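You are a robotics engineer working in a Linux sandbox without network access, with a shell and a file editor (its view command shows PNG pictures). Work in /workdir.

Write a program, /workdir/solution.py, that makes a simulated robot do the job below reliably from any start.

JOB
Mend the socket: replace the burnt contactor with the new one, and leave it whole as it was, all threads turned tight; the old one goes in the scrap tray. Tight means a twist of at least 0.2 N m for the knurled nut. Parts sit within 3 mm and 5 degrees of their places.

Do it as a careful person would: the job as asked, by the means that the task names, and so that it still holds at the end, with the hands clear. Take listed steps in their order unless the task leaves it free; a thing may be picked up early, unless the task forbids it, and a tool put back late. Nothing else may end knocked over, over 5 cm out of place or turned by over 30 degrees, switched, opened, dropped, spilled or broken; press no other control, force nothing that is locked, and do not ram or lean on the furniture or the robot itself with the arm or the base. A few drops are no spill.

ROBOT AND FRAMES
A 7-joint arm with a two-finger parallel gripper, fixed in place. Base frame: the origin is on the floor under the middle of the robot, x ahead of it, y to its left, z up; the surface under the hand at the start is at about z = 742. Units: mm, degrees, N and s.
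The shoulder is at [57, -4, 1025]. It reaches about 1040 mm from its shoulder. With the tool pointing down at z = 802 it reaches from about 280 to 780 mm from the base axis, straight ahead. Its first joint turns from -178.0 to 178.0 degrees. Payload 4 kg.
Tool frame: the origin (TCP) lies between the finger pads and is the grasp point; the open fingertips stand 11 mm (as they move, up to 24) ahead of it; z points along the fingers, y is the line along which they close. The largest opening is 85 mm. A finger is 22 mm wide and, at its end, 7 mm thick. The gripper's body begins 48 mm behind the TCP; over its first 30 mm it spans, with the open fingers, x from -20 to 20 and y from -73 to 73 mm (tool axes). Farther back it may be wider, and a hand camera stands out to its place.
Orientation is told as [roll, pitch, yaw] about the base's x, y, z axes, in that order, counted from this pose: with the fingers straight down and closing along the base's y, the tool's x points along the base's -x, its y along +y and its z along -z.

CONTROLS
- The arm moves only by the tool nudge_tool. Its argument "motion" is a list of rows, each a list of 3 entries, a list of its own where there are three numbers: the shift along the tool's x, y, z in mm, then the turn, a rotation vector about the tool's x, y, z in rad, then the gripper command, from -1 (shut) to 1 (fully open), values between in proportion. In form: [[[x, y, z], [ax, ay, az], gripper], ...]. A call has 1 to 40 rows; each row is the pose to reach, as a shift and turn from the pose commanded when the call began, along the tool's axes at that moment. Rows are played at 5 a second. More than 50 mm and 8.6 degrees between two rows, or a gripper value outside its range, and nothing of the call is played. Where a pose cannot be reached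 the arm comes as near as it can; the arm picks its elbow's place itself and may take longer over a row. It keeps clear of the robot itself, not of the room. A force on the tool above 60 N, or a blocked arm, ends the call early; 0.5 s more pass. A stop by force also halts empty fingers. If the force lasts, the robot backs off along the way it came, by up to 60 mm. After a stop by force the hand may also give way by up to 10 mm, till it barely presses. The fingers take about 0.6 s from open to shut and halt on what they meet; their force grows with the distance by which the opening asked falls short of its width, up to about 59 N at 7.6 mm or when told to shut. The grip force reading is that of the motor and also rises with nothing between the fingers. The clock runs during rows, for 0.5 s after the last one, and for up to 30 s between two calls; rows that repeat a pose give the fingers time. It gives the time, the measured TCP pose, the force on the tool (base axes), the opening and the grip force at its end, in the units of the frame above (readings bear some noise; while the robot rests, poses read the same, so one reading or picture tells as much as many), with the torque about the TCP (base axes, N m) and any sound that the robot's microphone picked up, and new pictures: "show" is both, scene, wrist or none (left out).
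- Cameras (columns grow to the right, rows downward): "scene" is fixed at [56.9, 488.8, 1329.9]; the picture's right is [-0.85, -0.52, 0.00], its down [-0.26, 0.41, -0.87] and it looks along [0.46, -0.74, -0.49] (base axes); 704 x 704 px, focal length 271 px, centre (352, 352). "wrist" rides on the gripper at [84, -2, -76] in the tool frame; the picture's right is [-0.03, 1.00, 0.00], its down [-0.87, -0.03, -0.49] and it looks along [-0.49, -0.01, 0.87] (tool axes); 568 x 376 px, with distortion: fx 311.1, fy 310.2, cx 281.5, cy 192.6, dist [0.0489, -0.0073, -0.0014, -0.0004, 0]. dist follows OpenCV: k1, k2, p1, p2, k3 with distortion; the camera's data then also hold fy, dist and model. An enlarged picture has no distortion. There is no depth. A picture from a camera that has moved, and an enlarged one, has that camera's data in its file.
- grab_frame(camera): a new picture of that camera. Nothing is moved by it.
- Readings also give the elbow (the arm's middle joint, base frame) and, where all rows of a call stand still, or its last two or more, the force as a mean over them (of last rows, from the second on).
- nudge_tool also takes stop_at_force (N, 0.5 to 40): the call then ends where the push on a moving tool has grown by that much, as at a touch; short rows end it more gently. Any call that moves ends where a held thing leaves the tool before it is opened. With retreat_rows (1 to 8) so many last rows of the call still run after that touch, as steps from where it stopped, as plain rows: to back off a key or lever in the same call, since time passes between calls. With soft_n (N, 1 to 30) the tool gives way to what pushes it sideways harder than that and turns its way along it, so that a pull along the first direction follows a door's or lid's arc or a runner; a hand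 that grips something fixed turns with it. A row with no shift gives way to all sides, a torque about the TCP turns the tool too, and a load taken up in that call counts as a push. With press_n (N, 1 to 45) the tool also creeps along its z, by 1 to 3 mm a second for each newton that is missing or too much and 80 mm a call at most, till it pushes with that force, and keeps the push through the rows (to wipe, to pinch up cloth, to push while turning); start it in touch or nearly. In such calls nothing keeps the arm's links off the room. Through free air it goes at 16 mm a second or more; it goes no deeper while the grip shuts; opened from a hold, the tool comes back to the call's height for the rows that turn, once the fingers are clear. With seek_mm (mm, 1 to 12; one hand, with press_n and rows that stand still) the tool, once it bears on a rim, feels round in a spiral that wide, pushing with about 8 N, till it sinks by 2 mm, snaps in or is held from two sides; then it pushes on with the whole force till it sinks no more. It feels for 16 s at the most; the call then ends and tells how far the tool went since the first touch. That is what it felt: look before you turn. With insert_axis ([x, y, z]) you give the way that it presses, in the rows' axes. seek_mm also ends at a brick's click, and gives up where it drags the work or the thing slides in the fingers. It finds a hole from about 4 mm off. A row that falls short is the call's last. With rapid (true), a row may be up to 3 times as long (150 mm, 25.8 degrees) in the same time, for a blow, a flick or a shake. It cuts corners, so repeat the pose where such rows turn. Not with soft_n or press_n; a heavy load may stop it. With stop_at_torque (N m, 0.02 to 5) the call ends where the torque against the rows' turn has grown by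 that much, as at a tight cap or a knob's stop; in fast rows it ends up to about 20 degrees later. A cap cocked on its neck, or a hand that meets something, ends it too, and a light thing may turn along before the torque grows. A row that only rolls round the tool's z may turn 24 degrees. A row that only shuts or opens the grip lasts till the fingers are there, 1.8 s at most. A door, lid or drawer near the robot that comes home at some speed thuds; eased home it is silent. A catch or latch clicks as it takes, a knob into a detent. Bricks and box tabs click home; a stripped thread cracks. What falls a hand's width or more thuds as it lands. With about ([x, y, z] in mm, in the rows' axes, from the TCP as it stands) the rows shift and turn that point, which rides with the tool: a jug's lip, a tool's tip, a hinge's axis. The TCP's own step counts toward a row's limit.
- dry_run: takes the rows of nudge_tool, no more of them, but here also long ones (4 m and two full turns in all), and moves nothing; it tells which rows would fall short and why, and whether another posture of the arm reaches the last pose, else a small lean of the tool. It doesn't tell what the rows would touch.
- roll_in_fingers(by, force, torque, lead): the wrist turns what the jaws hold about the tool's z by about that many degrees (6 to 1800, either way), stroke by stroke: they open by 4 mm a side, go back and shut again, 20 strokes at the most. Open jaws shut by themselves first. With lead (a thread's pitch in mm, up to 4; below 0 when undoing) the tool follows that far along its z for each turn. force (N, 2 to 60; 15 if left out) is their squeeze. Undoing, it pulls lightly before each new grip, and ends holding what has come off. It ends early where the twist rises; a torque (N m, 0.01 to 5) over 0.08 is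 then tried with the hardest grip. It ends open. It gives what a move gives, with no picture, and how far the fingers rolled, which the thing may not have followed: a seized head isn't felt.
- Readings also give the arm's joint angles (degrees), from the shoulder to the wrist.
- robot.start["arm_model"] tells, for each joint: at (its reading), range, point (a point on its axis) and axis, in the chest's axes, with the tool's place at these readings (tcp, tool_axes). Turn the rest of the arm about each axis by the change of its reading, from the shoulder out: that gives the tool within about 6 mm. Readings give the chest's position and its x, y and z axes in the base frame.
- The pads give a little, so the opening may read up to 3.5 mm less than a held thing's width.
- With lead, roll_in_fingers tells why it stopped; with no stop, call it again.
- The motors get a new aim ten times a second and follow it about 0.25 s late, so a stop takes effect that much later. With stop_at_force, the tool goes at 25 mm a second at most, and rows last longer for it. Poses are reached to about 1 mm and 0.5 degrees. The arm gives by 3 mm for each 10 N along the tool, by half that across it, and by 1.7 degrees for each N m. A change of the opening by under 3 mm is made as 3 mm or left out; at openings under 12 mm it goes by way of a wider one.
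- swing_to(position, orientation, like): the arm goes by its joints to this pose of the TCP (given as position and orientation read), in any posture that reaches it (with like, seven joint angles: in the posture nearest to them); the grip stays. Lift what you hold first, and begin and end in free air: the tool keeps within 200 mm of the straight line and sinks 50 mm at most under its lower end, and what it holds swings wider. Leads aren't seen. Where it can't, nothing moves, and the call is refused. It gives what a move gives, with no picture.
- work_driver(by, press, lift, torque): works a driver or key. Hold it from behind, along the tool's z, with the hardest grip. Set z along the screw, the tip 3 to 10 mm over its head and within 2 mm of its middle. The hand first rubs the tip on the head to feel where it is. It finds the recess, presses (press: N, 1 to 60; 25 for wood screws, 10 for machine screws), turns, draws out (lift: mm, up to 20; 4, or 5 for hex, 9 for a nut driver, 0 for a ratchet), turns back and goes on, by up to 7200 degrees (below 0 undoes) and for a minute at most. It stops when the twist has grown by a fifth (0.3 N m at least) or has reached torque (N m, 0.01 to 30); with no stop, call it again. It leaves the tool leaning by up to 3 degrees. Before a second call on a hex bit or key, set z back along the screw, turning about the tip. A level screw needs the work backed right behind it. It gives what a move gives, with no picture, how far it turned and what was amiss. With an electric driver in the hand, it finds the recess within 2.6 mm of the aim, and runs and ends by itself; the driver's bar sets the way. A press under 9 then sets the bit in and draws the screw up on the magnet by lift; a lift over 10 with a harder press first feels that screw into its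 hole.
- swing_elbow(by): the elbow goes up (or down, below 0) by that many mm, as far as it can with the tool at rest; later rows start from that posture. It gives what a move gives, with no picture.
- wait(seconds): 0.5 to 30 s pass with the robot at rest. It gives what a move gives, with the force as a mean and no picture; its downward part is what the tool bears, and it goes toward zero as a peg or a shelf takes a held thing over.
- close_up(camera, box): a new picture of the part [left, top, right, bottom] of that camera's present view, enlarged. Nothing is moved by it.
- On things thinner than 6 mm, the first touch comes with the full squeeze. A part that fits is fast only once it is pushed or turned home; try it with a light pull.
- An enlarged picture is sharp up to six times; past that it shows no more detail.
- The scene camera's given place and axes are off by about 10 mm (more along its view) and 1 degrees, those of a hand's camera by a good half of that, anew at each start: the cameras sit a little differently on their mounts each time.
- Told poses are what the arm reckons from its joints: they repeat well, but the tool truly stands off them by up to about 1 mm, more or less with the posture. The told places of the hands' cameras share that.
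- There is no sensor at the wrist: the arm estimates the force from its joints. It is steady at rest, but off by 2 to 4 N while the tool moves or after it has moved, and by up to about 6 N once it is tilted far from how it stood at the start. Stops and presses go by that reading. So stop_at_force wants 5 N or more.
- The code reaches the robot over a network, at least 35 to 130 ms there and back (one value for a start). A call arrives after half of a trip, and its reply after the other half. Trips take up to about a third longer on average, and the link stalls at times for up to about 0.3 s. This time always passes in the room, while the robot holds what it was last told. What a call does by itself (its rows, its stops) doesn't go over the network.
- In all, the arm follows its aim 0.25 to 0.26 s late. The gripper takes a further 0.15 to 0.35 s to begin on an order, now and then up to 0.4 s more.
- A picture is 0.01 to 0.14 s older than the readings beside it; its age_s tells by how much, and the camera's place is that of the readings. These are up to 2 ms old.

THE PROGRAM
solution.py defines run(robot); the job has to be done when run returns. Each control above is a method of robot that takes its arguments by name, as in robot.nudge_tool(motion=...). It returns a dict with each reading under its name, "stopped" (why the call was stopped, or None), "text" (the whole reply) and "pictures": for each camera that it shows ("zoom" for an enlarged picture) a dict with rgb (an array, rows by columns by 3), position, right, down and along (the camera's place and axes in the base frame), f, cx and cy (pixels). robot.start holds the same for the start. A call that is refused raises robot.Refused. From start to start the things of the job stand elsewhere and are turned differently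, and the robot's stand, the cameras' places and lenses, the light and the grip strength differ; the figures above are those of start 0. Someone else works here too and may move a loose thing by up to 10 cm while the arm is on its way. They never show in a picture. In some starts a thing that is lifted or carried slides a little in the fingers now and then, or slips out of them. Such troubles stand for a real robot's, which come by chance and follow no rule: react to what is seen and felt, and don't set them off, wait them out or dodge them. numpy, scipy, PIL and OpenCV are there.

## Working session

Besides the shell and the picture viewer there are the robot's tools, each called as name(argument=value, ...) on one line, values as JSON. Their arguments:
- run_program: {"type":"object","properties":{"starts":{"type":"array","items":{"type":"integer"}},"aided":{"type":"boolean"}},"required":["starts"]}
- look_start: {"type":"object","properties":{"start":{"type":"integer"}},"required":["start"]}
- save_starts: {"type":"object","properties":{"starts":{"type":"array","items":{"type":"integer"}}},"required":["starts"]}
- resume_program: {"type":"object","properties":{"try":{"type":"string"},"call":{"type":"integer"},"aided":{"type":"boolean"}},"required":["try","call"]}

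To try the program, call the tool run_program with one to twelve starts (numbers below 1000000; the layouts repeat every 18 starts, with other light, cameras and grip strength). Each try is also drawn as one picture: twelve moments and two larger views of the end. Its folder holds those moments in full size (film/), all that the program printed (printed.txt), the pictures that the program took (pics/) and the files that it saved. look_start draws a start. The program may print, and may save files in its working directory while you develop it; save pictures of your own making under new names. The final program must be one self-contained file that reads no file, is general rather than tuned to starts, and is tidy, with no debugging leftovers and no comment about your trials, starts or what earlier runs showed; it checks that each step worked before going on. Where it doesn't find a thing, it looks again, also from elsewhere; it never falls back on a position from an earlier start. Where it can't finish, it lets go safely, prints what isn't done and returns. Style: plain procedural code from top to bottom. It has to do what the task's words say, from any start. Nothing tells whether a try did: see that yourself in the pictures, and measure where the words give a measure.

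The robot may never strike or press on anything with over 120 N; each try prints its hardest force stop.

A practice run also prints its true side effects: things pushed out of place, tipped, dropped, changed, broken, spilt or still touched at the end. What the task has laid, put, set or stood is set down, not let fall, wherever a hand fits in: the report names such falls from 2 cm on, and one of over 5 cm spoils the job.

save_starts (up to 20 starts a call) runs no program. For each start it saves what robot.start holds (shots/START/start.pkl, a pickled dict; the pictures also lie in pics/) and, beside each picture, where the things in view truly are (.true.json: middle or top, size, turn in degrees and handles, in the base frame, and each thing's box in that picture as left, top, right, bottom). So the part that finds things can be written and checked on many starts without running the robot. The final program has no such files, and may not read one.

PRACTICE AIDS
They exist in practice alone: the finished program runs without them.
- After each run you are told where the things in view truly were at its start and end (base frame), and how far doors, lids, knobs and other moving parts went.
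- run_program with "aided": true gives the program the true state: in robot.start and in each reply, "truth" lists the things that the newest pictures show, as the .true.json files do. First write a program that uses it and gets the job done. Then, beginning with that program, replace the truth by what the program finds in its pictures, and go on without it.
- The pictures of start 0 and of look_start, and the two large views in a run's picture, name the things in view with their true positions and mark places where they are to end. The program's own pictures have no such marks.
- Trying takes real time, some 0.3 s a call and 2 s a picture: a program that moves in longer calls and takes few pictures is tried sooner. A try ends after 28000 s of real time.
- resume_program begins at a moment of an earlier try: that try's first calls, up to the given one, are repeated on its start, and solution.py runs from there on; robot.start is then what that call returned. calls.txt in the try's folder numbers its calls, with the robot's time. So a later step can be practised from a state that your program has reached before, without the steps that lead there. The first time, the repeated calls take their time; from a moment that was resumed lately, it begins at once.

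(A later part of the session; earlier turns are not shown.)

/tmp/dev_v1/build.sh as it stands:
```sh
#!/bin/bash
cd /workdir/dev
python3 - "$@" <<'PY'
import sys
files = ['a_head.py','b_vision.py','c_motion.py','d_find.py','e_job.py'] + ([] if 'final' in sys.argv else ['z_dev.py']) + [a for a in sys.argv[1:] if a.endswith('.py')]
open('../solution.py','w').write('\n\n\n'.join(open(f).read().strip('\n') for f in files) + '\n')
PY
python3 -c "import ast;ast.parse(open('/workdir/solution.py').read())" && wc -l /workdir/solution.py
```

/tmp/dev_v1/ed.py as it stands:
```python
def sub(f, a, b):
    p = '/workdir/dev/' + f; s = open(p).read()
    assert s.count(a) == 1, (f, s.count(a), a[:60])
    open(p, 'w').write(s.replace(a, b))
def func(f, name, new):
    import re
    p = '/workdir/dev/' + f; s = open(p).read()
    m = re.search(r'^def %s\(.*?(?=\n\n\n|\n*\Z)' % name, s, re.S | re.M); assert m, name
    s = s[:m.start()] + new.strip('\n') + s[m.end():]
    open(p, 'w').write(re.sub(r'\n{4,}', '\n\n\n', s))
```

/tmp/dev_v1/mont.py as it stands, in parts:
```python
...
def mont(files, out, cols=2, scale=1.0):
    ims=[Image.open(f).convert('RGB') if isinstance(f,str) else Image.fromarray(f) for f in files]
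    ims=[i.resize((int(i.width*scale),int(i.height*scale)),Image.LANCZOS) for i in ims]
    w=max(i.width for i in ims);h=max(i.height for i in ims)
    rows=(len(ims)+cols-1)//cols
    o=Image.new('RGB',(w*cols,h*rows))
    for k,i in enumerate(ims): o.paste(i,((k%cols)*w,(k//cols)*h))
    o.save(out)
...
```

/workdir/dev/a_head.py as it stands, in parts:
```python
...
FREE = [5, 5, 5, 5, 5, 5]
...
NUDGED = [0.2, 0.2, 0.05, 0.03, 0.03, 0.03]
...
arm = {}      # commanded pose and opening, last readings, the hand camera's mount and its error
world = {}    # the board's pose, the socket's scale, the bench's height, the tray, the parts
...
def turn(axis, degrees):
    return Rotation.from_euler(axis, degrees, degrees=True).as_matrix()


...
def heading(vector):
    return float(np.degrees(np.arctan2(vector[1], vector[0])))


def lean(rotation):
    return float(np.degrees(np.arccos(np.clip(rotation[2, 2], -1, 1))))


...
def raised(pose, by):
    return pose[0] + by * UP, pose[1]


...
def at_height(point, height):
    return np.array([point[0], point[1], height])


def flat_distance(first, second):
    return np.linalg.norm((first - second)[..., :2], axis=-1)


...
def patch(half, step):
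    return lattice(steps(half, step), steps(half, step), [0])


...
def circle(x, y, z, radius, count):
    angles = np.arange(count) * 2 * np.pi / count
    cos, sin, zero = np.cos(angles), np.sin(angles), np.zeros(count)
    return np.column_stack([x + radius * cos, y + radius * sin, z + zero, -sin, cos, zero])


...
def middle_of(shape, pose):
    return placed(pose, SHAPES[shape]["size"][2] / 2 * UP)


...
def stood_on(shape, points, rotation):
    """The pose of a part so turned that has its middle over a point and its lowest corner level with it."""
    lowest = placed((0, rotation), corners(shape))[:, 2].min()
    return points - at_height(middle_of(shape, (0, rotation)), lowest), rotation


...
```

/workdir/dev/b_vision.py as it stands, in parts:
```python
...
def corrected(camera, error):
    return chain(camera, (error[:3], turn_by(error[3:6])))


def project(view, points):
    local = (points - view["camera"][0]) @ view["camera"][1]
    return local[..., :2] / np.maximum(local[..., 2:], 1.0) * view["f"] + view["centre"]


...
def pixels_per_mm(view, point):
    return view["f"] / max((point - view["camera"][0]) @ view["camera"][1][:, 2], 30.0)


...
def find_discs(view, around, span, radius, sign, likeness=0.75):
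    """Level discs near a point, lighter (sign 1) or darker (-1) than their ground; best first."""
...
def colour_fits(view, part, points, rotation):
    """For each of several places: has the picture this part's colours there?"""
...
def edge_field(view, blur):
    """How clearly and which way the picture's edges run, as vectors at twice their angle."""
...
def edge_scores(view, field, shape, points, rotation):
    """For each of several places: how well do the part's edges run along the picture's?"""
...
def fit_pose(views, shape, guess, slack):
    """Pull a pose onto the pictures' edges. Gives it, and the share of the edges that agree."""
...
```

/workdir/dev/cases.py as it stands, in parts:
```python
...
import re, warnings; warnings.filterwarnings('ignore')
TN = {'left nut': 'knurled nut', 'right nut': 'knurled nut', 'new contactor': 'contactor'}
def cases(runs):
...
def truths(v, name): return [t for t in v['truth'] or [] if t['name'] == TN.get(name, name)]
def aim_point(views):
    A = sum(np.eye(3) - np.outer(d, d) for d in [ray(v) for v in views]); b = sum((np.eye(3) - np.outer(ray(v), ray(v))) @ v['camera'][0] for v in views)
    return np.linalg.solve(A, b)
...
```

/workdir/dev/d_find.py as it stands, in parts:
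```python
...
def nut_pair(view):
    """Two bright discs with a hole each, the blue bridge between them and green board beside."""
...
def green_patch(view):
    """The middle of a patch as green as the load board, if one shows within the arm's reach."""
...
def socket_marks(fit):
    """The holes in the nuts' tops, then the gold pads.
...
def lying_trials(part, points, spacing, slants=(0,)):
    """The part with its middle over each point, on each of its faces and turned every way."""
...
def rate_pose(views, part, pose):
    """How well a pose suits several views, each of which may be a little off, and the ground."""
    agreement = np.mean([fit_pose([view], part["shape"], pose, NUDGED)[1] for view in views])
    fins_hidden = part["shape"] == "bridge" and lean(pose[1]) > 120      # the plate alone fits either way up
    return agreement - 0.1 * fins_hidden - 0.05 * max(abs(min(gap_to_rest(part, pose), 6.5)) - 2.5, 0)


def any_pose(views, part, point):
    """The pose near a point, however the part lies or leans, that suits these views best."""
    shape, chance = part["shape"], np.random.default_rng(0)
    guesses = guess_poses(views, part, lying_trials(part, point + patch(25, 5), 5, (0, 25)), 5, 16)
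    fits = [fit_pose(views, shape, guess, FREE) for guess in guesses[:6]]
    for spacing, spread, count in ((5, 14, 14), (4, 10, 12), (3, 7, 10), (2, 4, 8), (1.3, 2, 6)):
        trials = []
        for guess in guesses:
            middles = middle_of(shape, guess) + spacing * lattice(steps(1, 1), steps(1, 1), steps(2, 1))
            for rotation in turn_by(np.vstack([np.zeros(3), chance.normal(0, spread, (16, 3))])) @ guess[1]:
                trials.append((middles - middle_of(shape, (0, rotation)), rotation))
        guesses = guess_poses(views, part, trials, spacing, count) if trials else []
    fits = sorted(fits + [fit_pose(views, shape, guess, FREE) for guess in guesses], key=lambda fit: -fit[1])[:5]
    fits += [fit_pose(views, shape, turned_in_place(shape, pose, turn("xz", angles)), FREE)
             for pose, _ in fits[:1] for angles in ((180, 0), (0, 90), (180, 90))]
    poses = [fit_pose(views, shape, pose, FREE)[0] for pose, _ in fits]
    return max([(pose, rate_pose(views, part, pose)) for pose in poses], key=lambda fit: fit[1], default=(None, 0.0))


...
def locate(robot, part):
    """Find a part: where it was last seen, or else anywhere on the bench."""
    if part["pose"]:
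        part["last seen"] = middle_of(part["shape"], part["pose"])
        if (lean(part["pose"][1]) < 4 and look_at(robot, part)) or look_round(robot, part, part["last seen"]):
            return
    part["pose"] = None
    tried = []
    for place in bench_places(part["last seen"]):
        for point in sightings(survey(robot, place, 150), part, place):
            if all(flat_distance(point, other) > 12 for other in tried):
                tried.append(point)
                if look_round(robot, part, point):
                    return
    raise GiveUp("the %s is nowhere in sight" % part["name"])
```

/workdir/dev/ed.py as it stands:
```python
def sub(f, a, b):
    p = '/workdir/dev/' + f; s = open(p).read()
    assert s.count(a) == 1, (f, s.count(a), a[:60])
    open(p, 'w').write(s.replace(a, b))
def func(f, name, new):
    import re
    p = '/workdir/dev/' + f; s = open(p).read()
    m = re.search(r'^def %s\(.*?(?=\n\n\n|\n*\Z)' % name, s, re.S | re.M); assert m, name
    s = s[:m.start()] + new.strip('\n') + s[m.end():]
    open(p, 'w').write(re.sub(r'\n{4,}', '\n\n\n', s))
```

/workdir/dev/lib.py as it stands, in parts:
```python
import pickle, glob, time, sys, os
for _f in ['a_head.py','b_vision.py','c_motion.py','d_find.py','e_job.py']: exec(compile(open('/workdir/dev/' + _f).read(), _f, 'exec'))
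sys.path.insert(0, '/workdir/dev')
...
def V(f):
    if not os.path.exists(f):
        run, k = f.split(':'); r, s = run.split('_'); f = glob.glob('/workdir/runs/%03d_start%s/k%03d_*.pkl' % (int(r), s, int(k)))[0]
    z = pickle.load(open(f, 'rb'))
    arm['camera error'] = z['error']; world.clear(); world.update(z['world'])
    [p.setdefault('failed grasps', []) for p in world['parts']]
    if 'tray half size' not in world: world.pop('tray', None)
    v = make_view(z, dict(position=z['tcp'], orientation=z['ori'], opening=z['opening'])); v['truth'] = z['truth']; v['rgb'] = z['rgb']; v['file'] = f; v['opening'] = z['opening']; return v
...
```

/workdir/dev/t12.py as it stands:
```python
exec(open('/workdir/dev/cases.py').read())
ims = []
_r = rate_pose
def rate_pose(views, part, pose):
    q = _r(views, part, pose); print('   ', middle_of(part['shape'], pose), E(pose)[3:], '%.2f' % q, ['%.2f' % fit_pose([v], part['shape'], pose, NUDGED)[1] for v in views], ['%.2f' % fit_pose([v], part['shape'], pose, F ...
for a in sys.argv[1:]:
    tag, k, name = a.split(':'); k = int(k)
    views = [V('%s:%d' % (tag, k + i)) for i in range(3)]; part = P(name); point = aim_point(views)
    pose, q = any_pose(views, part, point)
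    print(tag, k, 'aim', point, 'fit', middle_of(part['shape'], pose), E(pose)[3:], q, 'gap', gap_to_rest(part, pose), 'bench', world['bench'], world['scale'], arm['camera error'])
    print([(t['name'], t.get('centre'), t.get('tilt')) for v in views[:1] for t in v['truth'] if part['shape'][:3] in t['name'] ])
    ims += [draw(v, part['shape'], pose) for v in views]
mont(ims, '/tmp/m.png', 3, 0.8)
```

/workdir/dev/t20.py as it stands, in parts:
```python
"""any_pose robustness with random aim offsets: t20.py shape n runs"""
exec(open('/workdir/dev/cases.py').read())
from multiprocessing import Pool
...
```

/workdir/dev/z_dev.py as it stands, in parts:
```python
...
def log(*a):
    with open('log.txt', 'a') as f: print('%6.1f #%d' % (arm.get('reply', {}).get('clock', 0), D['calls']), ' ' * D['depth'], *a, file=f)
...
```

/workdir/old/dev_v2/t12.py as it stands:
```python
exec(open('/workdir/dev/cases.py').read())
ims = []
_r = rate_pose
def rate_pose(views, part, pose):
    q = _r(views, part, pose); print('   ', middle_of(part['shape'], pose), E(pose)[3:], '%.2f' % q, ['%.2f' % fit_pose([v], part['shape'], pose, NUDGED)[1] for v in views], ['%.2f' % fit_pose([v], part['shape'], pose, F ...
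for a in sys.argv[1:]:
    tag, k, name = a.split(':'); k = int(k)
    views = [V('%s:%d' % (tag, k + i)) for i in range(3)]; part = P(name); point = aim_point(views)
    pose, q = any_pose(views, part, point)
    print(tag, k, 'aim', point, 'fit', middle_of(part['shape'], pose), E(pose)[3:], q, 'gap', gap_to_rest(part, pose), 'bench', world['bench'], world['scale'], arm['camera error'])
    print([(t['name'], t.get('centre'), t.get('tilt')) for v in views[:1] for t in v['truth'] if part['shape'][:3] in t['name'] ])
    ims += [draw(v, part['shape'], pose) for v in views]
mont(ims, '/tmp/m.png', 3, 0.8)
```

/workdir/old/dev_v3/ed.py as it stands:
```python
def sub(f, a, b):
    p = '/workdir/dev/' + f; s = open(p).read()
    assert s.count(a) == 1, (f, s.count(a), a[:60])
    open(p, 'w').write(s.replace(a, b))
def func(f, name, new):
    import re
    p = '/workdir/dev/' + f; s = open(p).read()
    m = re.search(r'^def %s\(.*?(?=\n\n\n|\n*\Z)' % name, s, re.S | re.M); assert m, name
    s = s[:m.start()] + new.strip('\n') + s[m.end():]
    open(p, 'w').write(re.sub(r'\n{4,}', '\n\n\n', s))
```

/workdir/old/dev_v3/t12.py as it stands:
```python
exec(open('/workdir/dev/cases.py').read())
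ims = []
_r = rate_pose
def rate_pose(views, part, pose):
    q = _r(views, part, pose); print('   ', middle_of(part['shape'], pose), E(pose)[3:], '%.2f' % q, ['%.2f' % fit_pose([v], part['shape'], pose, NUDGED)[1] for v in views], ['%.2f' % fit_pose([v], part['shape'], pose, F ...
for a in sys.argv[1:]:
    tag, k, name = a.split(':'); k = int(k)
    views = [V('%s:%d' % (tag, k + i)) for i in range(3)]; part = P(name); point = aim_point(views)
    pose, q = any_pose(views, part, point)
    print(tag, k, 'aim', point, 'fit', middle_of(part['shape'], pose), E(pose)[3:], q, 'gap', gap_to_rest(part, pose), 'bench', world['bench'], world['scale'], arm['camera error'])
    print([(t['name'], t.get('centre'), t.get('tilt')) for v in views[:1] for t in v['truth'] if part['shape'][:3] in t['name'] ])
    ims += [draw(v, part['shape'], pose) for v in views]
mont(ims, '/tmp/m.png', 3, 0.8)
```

```bash
cd /workdir; cat > dev/t21.py <<'E'
exec(open('/workdir/dev/cases.py').read())
_g=guess_poses
def guess_poses(views,part,trials,spacing,count):
    r=_g(views,part,trials,spacing,count)
    print('  ',spacing,' '.join('%d/%.0f'%(lean(p[1]),np.linalg.norm(middle_of('nut',p)-T)) for p in r)); return r
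for a,pt in (('26_63:66',[547.9,97.4,755.8]),('25_52:20',None),('23_42:61',None),('23_45:38',None)):
    tag,k=a.split(':'); views=[V('%s:%d'%(tag,int(k)+i)) for i in range(3)]; part=[p for p in world['parts'] if p['shape']=='nut' and not p['pose']][0]
    T=np.array([t['centre'] for t in truths(views[0],'left nut') if flat_distance(np.array(t['centre']),aim_point(views))<30][0])
    for off in ([[0,0,0]] if pt else [[2.5,2.5,0]]):
        pose,q=any_pose(views,part,np.array(pt) if pt else T+off); print(a,off,'->',lean(pose[1]),q)
    for sp in (5,3):
        R=turn('x',180) if '45' not in a else None
        if R is not None:
            p=stood_on('nut',at_height(T,world['bench']),R)
            print('   true score',sp,[ (round(float(edge_scores(v,edge_field(v,0.5*sp*pixels_per_mm(v,T)),'nut',p[0][None],R)[0]),2), bool(colour_fits(v,part,p[0][None],R)[0])) for v in views])
E
python3 dev/t21.py
```

```text
   5 24/6 24/4 0/2 155/3 66/6 24/6 67/3 89/7 24/7 89/11 89/6 67/5 24/4 90/9 90/2 66/7
   5 14/2 24/4 22/7 24/5 34/9 7/9 35/7 61/6 159/3 68/8 72/6 102/11 66/5 23/10
   4 168/3 163/4 6/2 19/4 12/6 36/9 29/5 35/9 20/9 27/5 23/6 29/8
   3 168/3 165/4 5/2 168/3 9/3 16/5 176/2 161/6 14/4 8/2
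   2 170/3 174/2 172/2 168/3 179/2 167/3 162/4 5/2
   1.3 173/2 174/2 177/1 170/3 174/2 179/1
26_63:66 [0, 0, 0] -> 179.67911313931128 0.8464234754816243
   true score 5 [(0.49, True), (0.57, True), (0.55, True)]
   true score 3 [(0.58, True), (0.61, True), (0.64, True)]
   5 24/4 66/4 155/4 180/4 67/4 24/4 89/11 89/8 155/8 155/8 89/4 66/8 155/8 89/8 90/4 89/11
   5 173/4 165/4 32/8 38/8 24/10 29/10 66/5 158/4 72/5 28/5 8/10 144/4 65/4 168/8
   4 167/4 168/3 18/3 16/5 9/6 29/7 59/4 38/8 29/10 26/9 43/6 164/3
   3 172/3 169/4 162/3 166/2 176/2 11/4 13/4 159/5 6/6 12/5
   2 171/3 172/3 173/1 178/3 172/2 165/2 163/3 166/4
   1.3 174/3 175/1 175/2 171/3 177/2 169/3
25_52:20 [2.5, 2.5, 0] -> 179.83447008075052 0.8739810422445152
   true score 5 [(0.44, True), (0.51, True), (0.53, True)]
   true score 3 [(0.48, True), (0.58, True), (0.6, True)]
   5 67/4 66/4 155/5 67/4 24/4 155/8 90/8 155/8 24/4 24/4 67/8 90/8 89/8 67/8 155/11 67/8
   5 25/5 15/4 17/4 47/8 55/4 160/13 44/9 67/4 154/9 79/12 47/4 89/8 24/4 79/8
   4 16/4 40/7 163/2 20/4 63/4 22/4 22/5 142/6 43/8 53/3 34/7 44/6
   3 170/2 17/4 157/5 38/5 6/2 172/4 59/3 28/6 15/3 35/7
   2 173/2 173/2 171/2 170/2 168/4 166/4 176/1 163/4
   1.3 174/2 176/1 172/2 173/2 178/1 170/2
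23_42:61 [2.5, 2.5, 0] -> 179.69038159151123 0.8734939759036143
   true score 5 [(0.49, True), (0.47, True), (0.49, True)]
   true score 3 [(0.63, True), (0.61, True), (0.62, True)]
   5 90/11 90/8 90/13 0/4 89/4 24/9 67/8 180/4 89/8 90/8 24/9 24/9 67/4 155/12 67/8 90/13
   5 54/4 123/4 146/9 82/12 74/12 85/10 71/8 31/9 54/11 98/10 82/7 90/11 71/9 62/10
   4 64/4 123/3 48/3 133/5 65/2 49/6 97/7 56/5 54/9 124/5 146/9 90/11
   3 58/3 45/4 127/5 70/2 58/3 120/3 46/6 129/4 68/4 101/7
   2 65/1 58/2 68/3 74/2 49/3 51/5 127/3 71/3
   1.3 67/1 68/1 69/2 63/1 63/3 58/2
23_45:38 [2.5, 2.5, 0] -> 67.13088042716271 0.8005155621202288
```

```bash
cd /workdir/dev; python3 - <<'E'
from ed import *
sub('d_find.py', '''    guesses = guess_poses(views, part, lying_trials(part, point + patch(25, 5), 5, (0, 25)), 5, 16)
    fits = [fit_pose(views, shape, guess, FREE) for guess in guesses[:6]]
    for spacing, spread, count in ((5, 14, 14), (4, 10, 12), (3, 7, 10), (2, 4, 8), (1.3, 2, 6)):
''', '''    coarse = 2.5 if shape == "nut" else 5
    guesses = guess_poses(views, part, lying_trials(part, point + patch(25, coarse), coarse, (0, 25)), coarse, 16)
    fits = [fit_pose(views, shape, guess, FREE) for guess in guesses[:6]]
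    for spacing, spread, count in zip(np.linspace(coarse, 1.2, 5), (14, 10, 7, 4, 2), (14, 12, 10, 8, 6)):
''')
E
cd ..; nohup python3 dev/t20.py nut 3 22 23 25 26 > /tmp/a.txt 2>&1 &
sleep 575; cat /tmp/a.txt
```

```text
133 ok of 138 cpu 7.6 q [0.66 0.79 0.84]
('23_40:148', 96, False, 0.43, 95)
('23_40:148', 96, False, 0.44, 97)
('23_40:148', 96, False, 0.43, 95)
('26_54:23', 0, False, 0.45, 89)
('26_54:23', 0, False, 0.46, 83)
```

```bash
cd /workdir; sed -n '/^def any_pose/,/^def views_round/p' dev/d_find.py; dev/S 26 54 | cut -c1-300; python3 dev/t12.py 26_54:23:$(dev/L 26_54 0 2000 'locate|k023' | grep -B8 k023 | grep '> locate' | tail -1 | awk '{print $5}') | cut -c1-150
```

```text
def any_pose(views, part, point):
    """The pose near a point, however the part lies or leans, that suits these views best."""
    shape, chance = part["shape"], np.random.default_rng(0)
    coarse = 2.5 if shape == "nut" else 5
    guesses = guess_poses(views, part, lying_trials(part, point + patch(25, coarse), coarse, (0, 25)), coarse, 16)
    fits = [fit_pose(views, shape, guess, FREE) for guess in guesses[:6]]
    for spacing, spread, count in zip(np.linspace(coarse, 1.2, 5), (14, 10, 7, 4, 2), (14, 12, 10, 8, 6)):
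        trials = []
        for guess in guesses:
            middles = middle_of(shape, guess) + spacing * lattice(steps(1, 1), steps(1, 1), steps(2, 1))
            for rotation in turn_by(np.vstack([np.zeros(3), chance.normal(0, spread, (16, 3))])) @ guess[1]:
                trials.append((middles - middle_of(shape, (0, rotation)), rotation))
        guesses = guess_poses(views, part, trials, spacing, count) if trials else []
    fits = sorted(fits + [fit_pose(views, shape, guess, FREE) for guess in guesses], key=lambda fit: -fit[1])[:5]
    fits += [fit_pose(views, shape, turned_in_place(shape, pose, turn("xz", angles)), FREE)
             for pose, _ in fits[:1] for angles in ((180, 0), (0, 90), (180, 90))]
    poses = [fit_pose(views, shape, pose, FREE)[0] for pose, _ in fits]
    return max([(pose, rate_pose(views, part, pose)) for pose in poses], key=lambda fit: fit[1], default=(None, 0.0))


def views_round(robot, point, span):
54 : S1 1°q.69 | 204:toss-left S3 73°q.05 85°q.40 1°q.78 S3 89°q.35 S3 88°q.67 365:!see_hold | 367:drop-left S3 179°q.74 | 424:drop-left 431:!set_down S3 89°q.79 | 754:drop-guide 757:!set_down S3 0°q.99 | 828:drop-guide 834:!take 925:feel-finned OK
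    [600.53 125.13 830.96] [ 1.81 -1.84 -4.9 ] 0.77 ['0.83', '0.62', '0.85'] ['0.78', '0.70', '0.83']
    [600.11 124.58 830.95] [-0.57  0.13 47.12] 0.77 ['0.77', '0.75', '0.78'] ['0.76', '0.82', '0.80']
    [600.27 124.84 830.97] [-0.19 -1.07 39.16] 0.73 ['0.79', '0.61', '0.78'] ['0.83', '0.78', '0.85']
    [600.12 124.59 830.95] [-0.57  0.09 47.1 ] 0.77 ['0.77', '0.76', '0.78'] ['0.76', '0.78', '0.81']
    [600.28 124.92 830.96] [ 0.86 -0.95 -2.32] 0.77 ['0.80', '0.72', '0.80'] ['0.82', '0.73', '0.86']
    [600.07 124.77 845.54] [-178.96   -1.75   -4.62] 0.64 ['0.69', '0.69', '0.55'] ['0.67', '0.83', '0.57']
    [600.53 125.12 830.96] [-1.84 -1.79 85.19] 0.77 ['0.84', '0.63', '0.84'] ['0.77', '0.70', '0.83']
    [600.07 124.77 845.54] [178.25  -1.04  85.41] 0.64 ['0.69', '0.69', '0.55'] ['0.67', '0.83', '0.57']
26_54 23 aim [608.95 107.49 780.77] fit [600.53 125.12 830.96] [-1.84 -1.79 85.19] 0.7705444738555913 gap 0.00917618930941444 bench 743.6617361586327 
[('knurled nut', [277.0, 272.0, 756.0], 90), ('knurled nut', [599.0, 125.0, 830.0], 0)]
```

View /tmp/m.png

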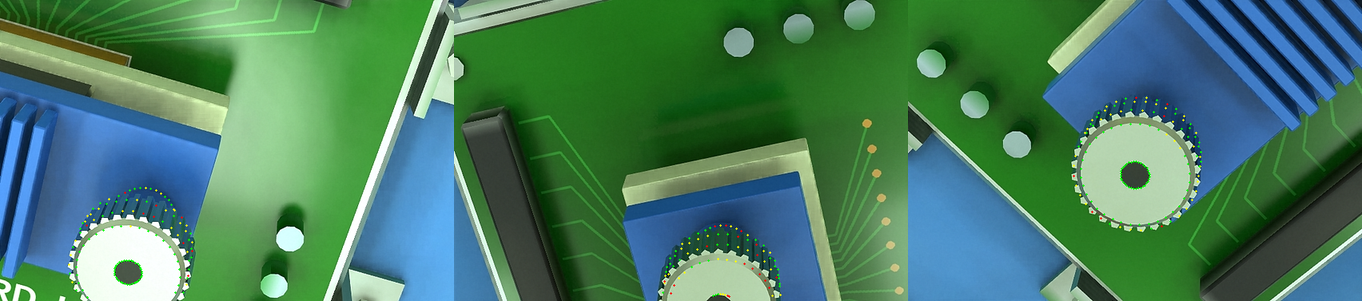

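```bash
cd /workdir; python3 - <<'E'
import re,glob,collections,numpy as np
Q=collections.defaultdict(list)
for d in sorted(glob.glob('runs/019_*')+glob.glob('runs/02[2356]_*')):
    tag=d[6:].replace('start',''); first=True; last=None; npic=0
    for l in open(d+'/log.txt'):
        m=re.search(r'PIC k(\d+)',l)
        if m: k=int(m[1])
        m=re.search(r'> (?:pick|locate|undo_nut|refit|scrap|take_off|start_nut) +(\w+ \w+)',l)
        if m: name=m[1].split()[1]
        m=re.search(r'< best_pose .*?>, ([\d.]+)\)',l)
        if m: last=float(m[1])
        if '< see_part True' in l: Q['part '+name].append((last,tag,k))
        if '< see_hold True' in l and last is not None: Q['hold '+name].append((last,tag,k))
        if '< see_' in l: last=None
        m=re.search(r'< any_pose .*?>, ([\d.]+)\)',l)
        if m and first and float(m[1])>0.55: Q['spare'].append((float(m[1]),tag,k-2)); first=False
        m=re.search(r'< fit_socket .*, (\d+)\)',l)
        if m: Q['socket'].append((int(m[1]),tag,k))
for k,v in Q.items():
    v.sort(); print(k,len(v),'median',v[len(v)//2][0],[' %s %s:%s'%x for x in v[:5]])
E
python3 dev/t12.py 26_54:$(dev/L 26_54 0 100 'PIC.*views_round' | head -1 | sed -E 's/.*k0*([0-9]+)_.*/\1/'):new | cut -c1-150
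```

```text
socket 107 median 70 [' 38 19_24:6', ' 43 26_54:6', ' 54 25_51:6', ' 56 23_46:6', ' 59 22_23:9']
spare 53 median 0.87 [' 0.69 26_54:9', ' 0.77 22_27:12', ' 0.77 22_30:9', ' 0.77 25_48:11', ' 0.79 19_17:11']
hold nut 252 median 0.86 [' 0.57 22_34:21', ' 0.62 22_33:18', ' 0.64 22_29:15', ' 0.71 23_40:126', ' 0.77 23_45:41']
part bridge 167 median 0.91 [' 0.7 19_18:20', ' 0.72 25_47:21', ' 0.77 22_34:68', ' 0.78 22_34:35', ' 0.8 26_62:51']
hold bridge 169 median 0.85 [' 0.43 25_41:85', ' 0.47 25_41:64', ' 0.53 23_38:40', ' 0.64 19_27:24', ' 0.65 23_39:65']
part block 157 median 0.93 [' 0.9 25_51:61', ' 0.92 19_18:49', ' 0.92 19_20:24', ' 0.92 19_20:46', ' 0.92 19_20:49']
hold block 172 median 0.9 [' 0.67 19_22:51', ' 0.69 26_62:66', ' 0.7 23_41:38', ' 0.7 26_57:52', ' 0.71 23_37:25']
part frame 158 median 0.92 [' 0.86 23_42:47', ' 0.86 26_64:29', ' 0.87 26_59:32', ' 0.88 26_63:29', ' 0.89 19_26:28']
hold frame 154 median 0.98 [' 0.69 23_46:29', ' 0.7 26_55:44', ' 0.71 23_37:37', ' 0.73 22_32:29', ' 0.75 25_49:29']
part contactor 226 median 0.99 [' 0.86 23_39:83', ' 0.92 22_31:43', ' 0.93 19_18:41', ' 0.93 19_19:40', ' 0.94 22_34:56']
hold contactor 150 median 0.97 [' 0.66 23_37:66', ' 0.67 26_54:76', ' 0.75 26_56:46', ' 0.77 26_57:38', ' 0.81 25_50:64']
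part nut 124 median 0.83 [' 0.75 19_25:67', ' 0.75 25_47:102', ' 0.77 19_25:63', ' 0.77 23_43:30', ' 0.77 25_47:100']
    [505.02 -27.29 757.38] [ 0.03 -0.74 -2.3 ] 0.75 ['0.97', '0.97', '0.84'] ['1.00', '0.98', '1.00']
    [503.77 -26.81 754.68] [-0.18  0.59 -2.15] 0.68 ['0.99', '0.30', '0.87'] ['1.00', '0.85', '1.00']
    [503.77 -26.81 754.68] [  0.18  -0.59 177.85] 0.68 ['0.99', '0.29', '0.87'] ['1.00', '0.84', '1.00']
    [503.77 -26.81 754.68] [  0.18  -0.59 177.85] 0.68 ['1.00', '0.29', '0.87'] ['1.00', '0.85', '1.00']
    [503.77 -26.81 754.68] [-0.18  0.59 -2.15] 0.69 ['1.00', '0.30', '0.87'] ['1.00', '0.84', '1.00']
    [505.01 -27.32 757.47] [-179.97   -0.72   -2.29] 0.41 ['0.68', '0.72', '0.38'] ['0.69', '0.72', '0.75']
    [505.9  -28.91 754.62] [ 0.54  0.06 87.81] 0.33 ['0.46', '0.25', '0.40'] ['0.46', '0.34', '0.40']
    [505.86 -28.95 754.49] [-179.54    0.06   87.74] 0.44 ['0.63', '0.26', '0.54'] ['0.63', '0.35', '0.53']
26_54 9 aim [504.94 -26.17 753.78] fit [505.02 -27.29 757.38] [ 0.03 -0.74 -2.3 ] 0.75366107754476 gap 5.9509362836074615 bench 743.6617361586327 1.05
[('contactor', [503.0, -26.0, 755.0], 0), ('burnt contactor', [603.0, 170.0, 773.0], 0)]
```

View /tmp/m.png

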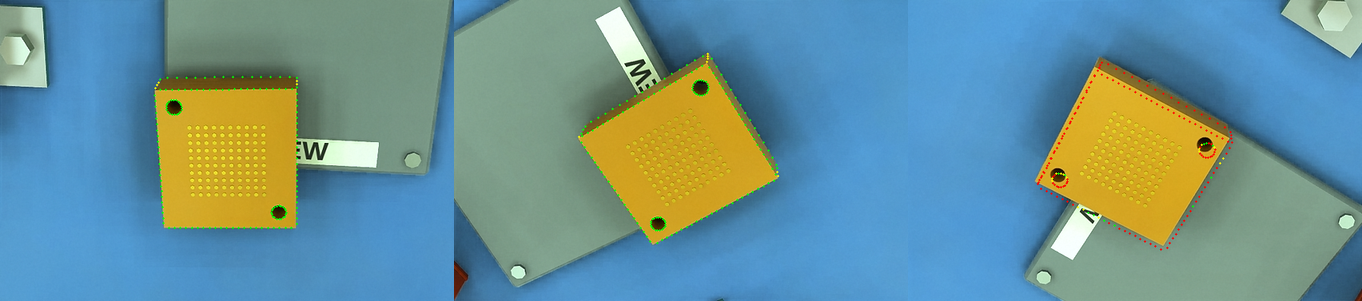

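```bash
cd /workdir; for t in 26_54 19_24 25_51; do dev/L $t 0 100 'fit_socket' | cut -c1-150; done; cat > dev/t22.py <<'E'
exec(open('/workdir/dev/cases.py').read())
ims=[]
for tag in sys.argv[1:]:
    r,s=tag.split('_'); fs=sorted(glob.glob('/workdir/runs/%03d_start%s/k*_find_socket.pkl'%(int(r),s)))
    views=[V(f) for f in fs]; views=[v for v in views if v['tool'][0][2]<1080]
    w=V(sorted(glob.glob('/workdir/runs/%03d_start%s/k*_locate.pkl'%(int(r),s)))[0])
    fit=np.r_[arm['camera error'],world['board'][0],heading(world['board'][1][:,0]),world['scale'],0,0]
    for v in views[:6]:
        v['camera']=corrected(v['told'],fit); im=v['rgb'].copy(); res=[]
        for i,mark in enumerate(socket_marks(fit)):
            d=find_discs(v,mark,2.5,*((3.0*fit[10],-1) if i<2 else (1.1*fit[10],1)))
            x,y=project(v,mark); cv2.circle(im,(int(x),int(y)),7,(255,0,255) if d else (255,0,0),1)
            if d and i>1: res.append(project(v,d[0])-project(v,mark))
        print(tag,len(res),np.mean(res,axis=0) if res else None,'%.1f'%pixels_per_mm(v,fit[6:9])); ims.append(im)
mont(ims,'/tmp/m.png',3,0.8)
E
python3 dev/t22.py 26_54
```

```text
28.8 #18 < fit_socket ([2.4 -4.1 -1.8 0.1 0.1 -0.3 604.4 170.7 750.3 -95.1 1.1 0.3 2. ],43)
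40.1 #24 < fit_socket ([2.7 1.6 -16.3 0 -0.2 0 604.1 170.7 767. -95.5 1.1 -0.1 1.4],64)
29.4 #18 < fit_socket ([-2.1 -7.2 -4.2 0.1 0.1 -1.5 551.7 338.7 768.2 -83.6 1. -0.3 0.5],38)
48.1 #30 < fit_socket ([-2. -7. -4.1 0.2 0 -1.4 551.7 338.7 767.7 -83.7 1. 0.1 0.8],68)
61.7 #36 < fit_socket ([-1.5 -6.8 -6. 0 -0.1 -1.4 551.6 338.7 769.9 -83.8 1. -0.3 0.3],87)
29.0 #18 < fit_socket ([4.2 5.2 2.7 0.3 -0.4 -0.3 633.6 136.4 758.2 -96.5 1. 0.7 1.6],54)
41.6 #24 < fit_socket ([3.6 5.5 3.1 0.4 -0.3 -0.4 633.7 136.4 757.7 -96.4 1. 1.2 1.7],73)
26_54 14 [-0.09 -0.11] 2.9
26_54 14 [-3.22 -0.02] 1.9
26_54 0 None 3.2
26_54 14 [-0.09  0.18] 2.0
26_54 14 [0.3  0.03] 2.7
26_54 14 [-0.02 -0.05] 2.1
```

View /tmp/m.png

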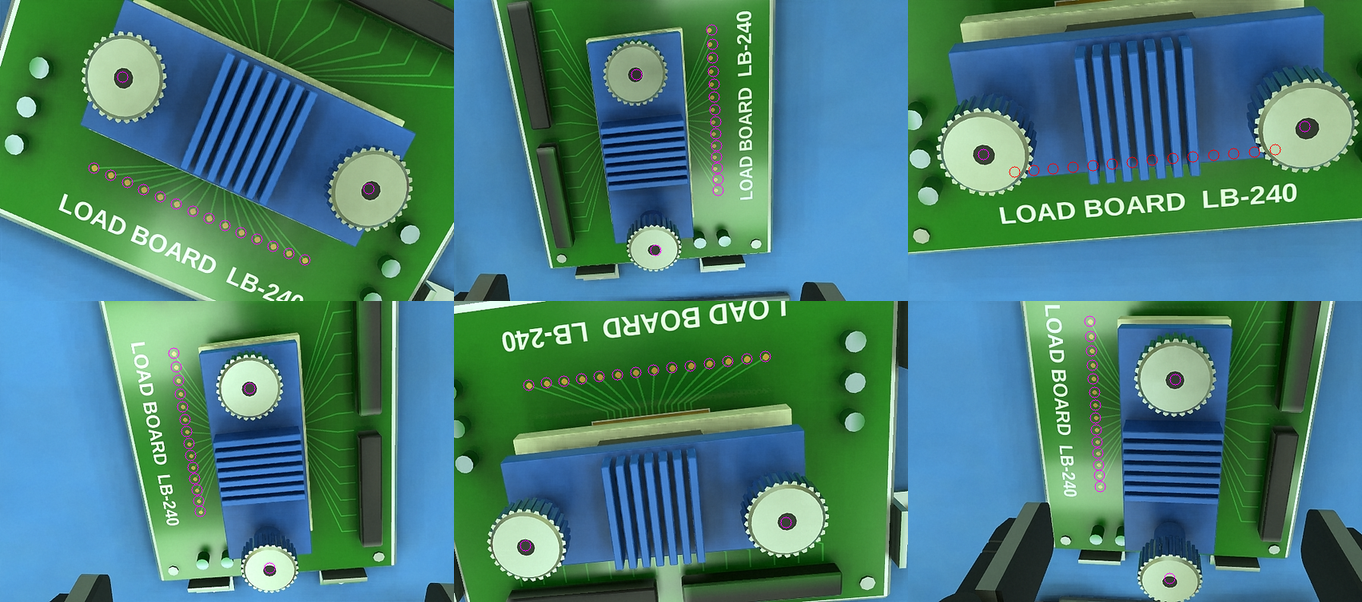

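```bash
cd /workdir; python3 - <<'E'
import re,glob,numpy as np
out={}
for d in sorted(glob.glob('runs/01[2-9]_*')+glob.glob('runs/02[2356]_*')):
    try: fs=[[float(x) for x in re.search(r'\[(.*?)\]',l)[1].split()] for l in open(d+'/log.txt') if '< fit_socket' in l]
    except Exception: continue
    if len(fs)>1: out[d.split('start')[1]]=round(fs[-1][8]-fs[-2][8])
v=np.array(list(out.values())); print(len(v),v.std(),sorted(v.tolist()))
E
cd dev; python3 - <<'E'
from ed import *
sub('d_find.py', '''    agreement = np.mean([fit_pose([view], part["shape"], pose, NUDGED)[1] for view in views])''',
 '''    agreement = np.sort([fit_pose([view], part["shape"], pose, NUDGED)[1] for view in views]) @ [0.2, 0.4, 0.4]''')
sub('d_find.py', '''"""How well a pose suits several views, each''', '''"""How well a pose suits three views, each''')
sub('d_find.py', '''            if all(flat_distance(point, other) > 12 for other in tried):''', '''            if sum(flat_distance(point, other) < 12 for other in tried) < 2:''')
E
sed -n '/^def find_socket/,/^def home/p' d_find.py
```

```text
64 6.939470440891005 [-15, -13, -12, -11, -10, -9, -8, -8, -8, -6, -6, -5, -5, -5, -4, -4, -3, -3, -3, -2, -2, -2, -1, -1, -1, -1, 0, 0, 0, 0, 0, 1, 2, 2, 2, 2, 2, 2, 3, 3, 3, 4, 4, 4, 4, 4, 5, 6, 6, 6, 7, 7, 9, 9, 9, 10, 10, 10, 11, 12, 12, 12, 12, 17]
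def find_socket(robot):
    """Find the socket, measure it and the camera from all round, and feel its height."""
    tops = spot_socket(robot)
    middle, across = np.mean(tops, axis=0), tops[1] - tops[0]
    fit = np.concatenate([np.zeros(6), middle - NUT_TOP * UP, [heading(across), np.linalg.norm(across) / 86, 0, 0]])
    way, radius = bearing(middle), min(flat_distance(middle, SHOULDER), 660)
    views = []
    for angles in ((60, 150, 240, 330), (285, 195, 105)):
        for nearer, height, angle in [(70, 265, 180)] + [(0, 200, angle) for angle in angles]:
            travel(robot, (polar(way, radius - nearer, BENCH_ABOUT + height), upright(way + angle)))
            views.append(shoot(robot, socket_marks(fit), 22))
        fit, agreeing = fit_socket(views, fit)
        if agreeing >= 40:
            break
    else:
        raise GiveUp("the views of the socket do not agree")
    adopt(fit)

    on_fins = placed(world["board"], [0, 0, FIN_TOP]) + tip_reach(0) * UP, upright(fit[9])
    move(robot, over(on_fins, 40))
    views.append(shoot(robot, socket_marks(fit), 12))
    grip(robot, 0)
    move(robot, raised(on_fins, -25), step=2.5, stop_at_force=6)
    move(robot, raised(arm["aim"], 3))
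    if move(robot, raised(on_fins, -28), step=1, stop_at_force=6):
        raise GiveUp("the fingers did not meet the bridge")
    fit, _ = fit_socket(views, fit, hand_pose()[0][2] - tip_reach(0))
    adopt(fit)
    move(robot, over(on_fins, 40))


def home(part):
```

```bash
cd /workdir/dev; python3 - <<'E'
from ed import *
sub('d_find.py', '''    for angles in ((60, 150, 240, 330), (285, 195, 105)):''', '''    for angles, enough in (((60, 150, 240, 330), 55), ((285, 195, 105), 40)):''')
sub('d_find.py', '''        if agreeing >= 40:''', '''        if agreeing >= enough:''')
sub('d_find.py', '''raised(on_fins, -25)''', '''raised(on_fins, -37)''')
sub('d_find.py', '''raised(on_fins, -28)''', '''raised(on_fins, -40)''')
E
python3 - <<'E'
exec(open('/workdir/dev/cases.py').read())
v=V('26_64:1'); print([t['name'] for t in v['truth']], project(v,np.array(nut_pair(v))), nut_pair(v))
v=V('26_58:1'); print(nut_pair(v), green_patch(v)); v=V('26_60:1'); print(green_patch(v))
E
cd ..; dev/build.sh
```

```text
['contactor', 'guide frame', 'pusher block', 'finned bridge', 'knurled nut', 'knurled nut', 'burnt contactor', 'scrap'] [[475.64 144.96]
 [531.95 202.36]] (array([612.06, 363.51, 837.  ]), array([623.35, 268.94, 837.  ]))
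(array([ 318.13, -542.93,  837.  ]), array([ 234.85, -539.32,  837.  ])) [ 261.99 -543.91  764.  ]
[530.62 361.87 764.  ]
1780 /workdir/solution.py
```

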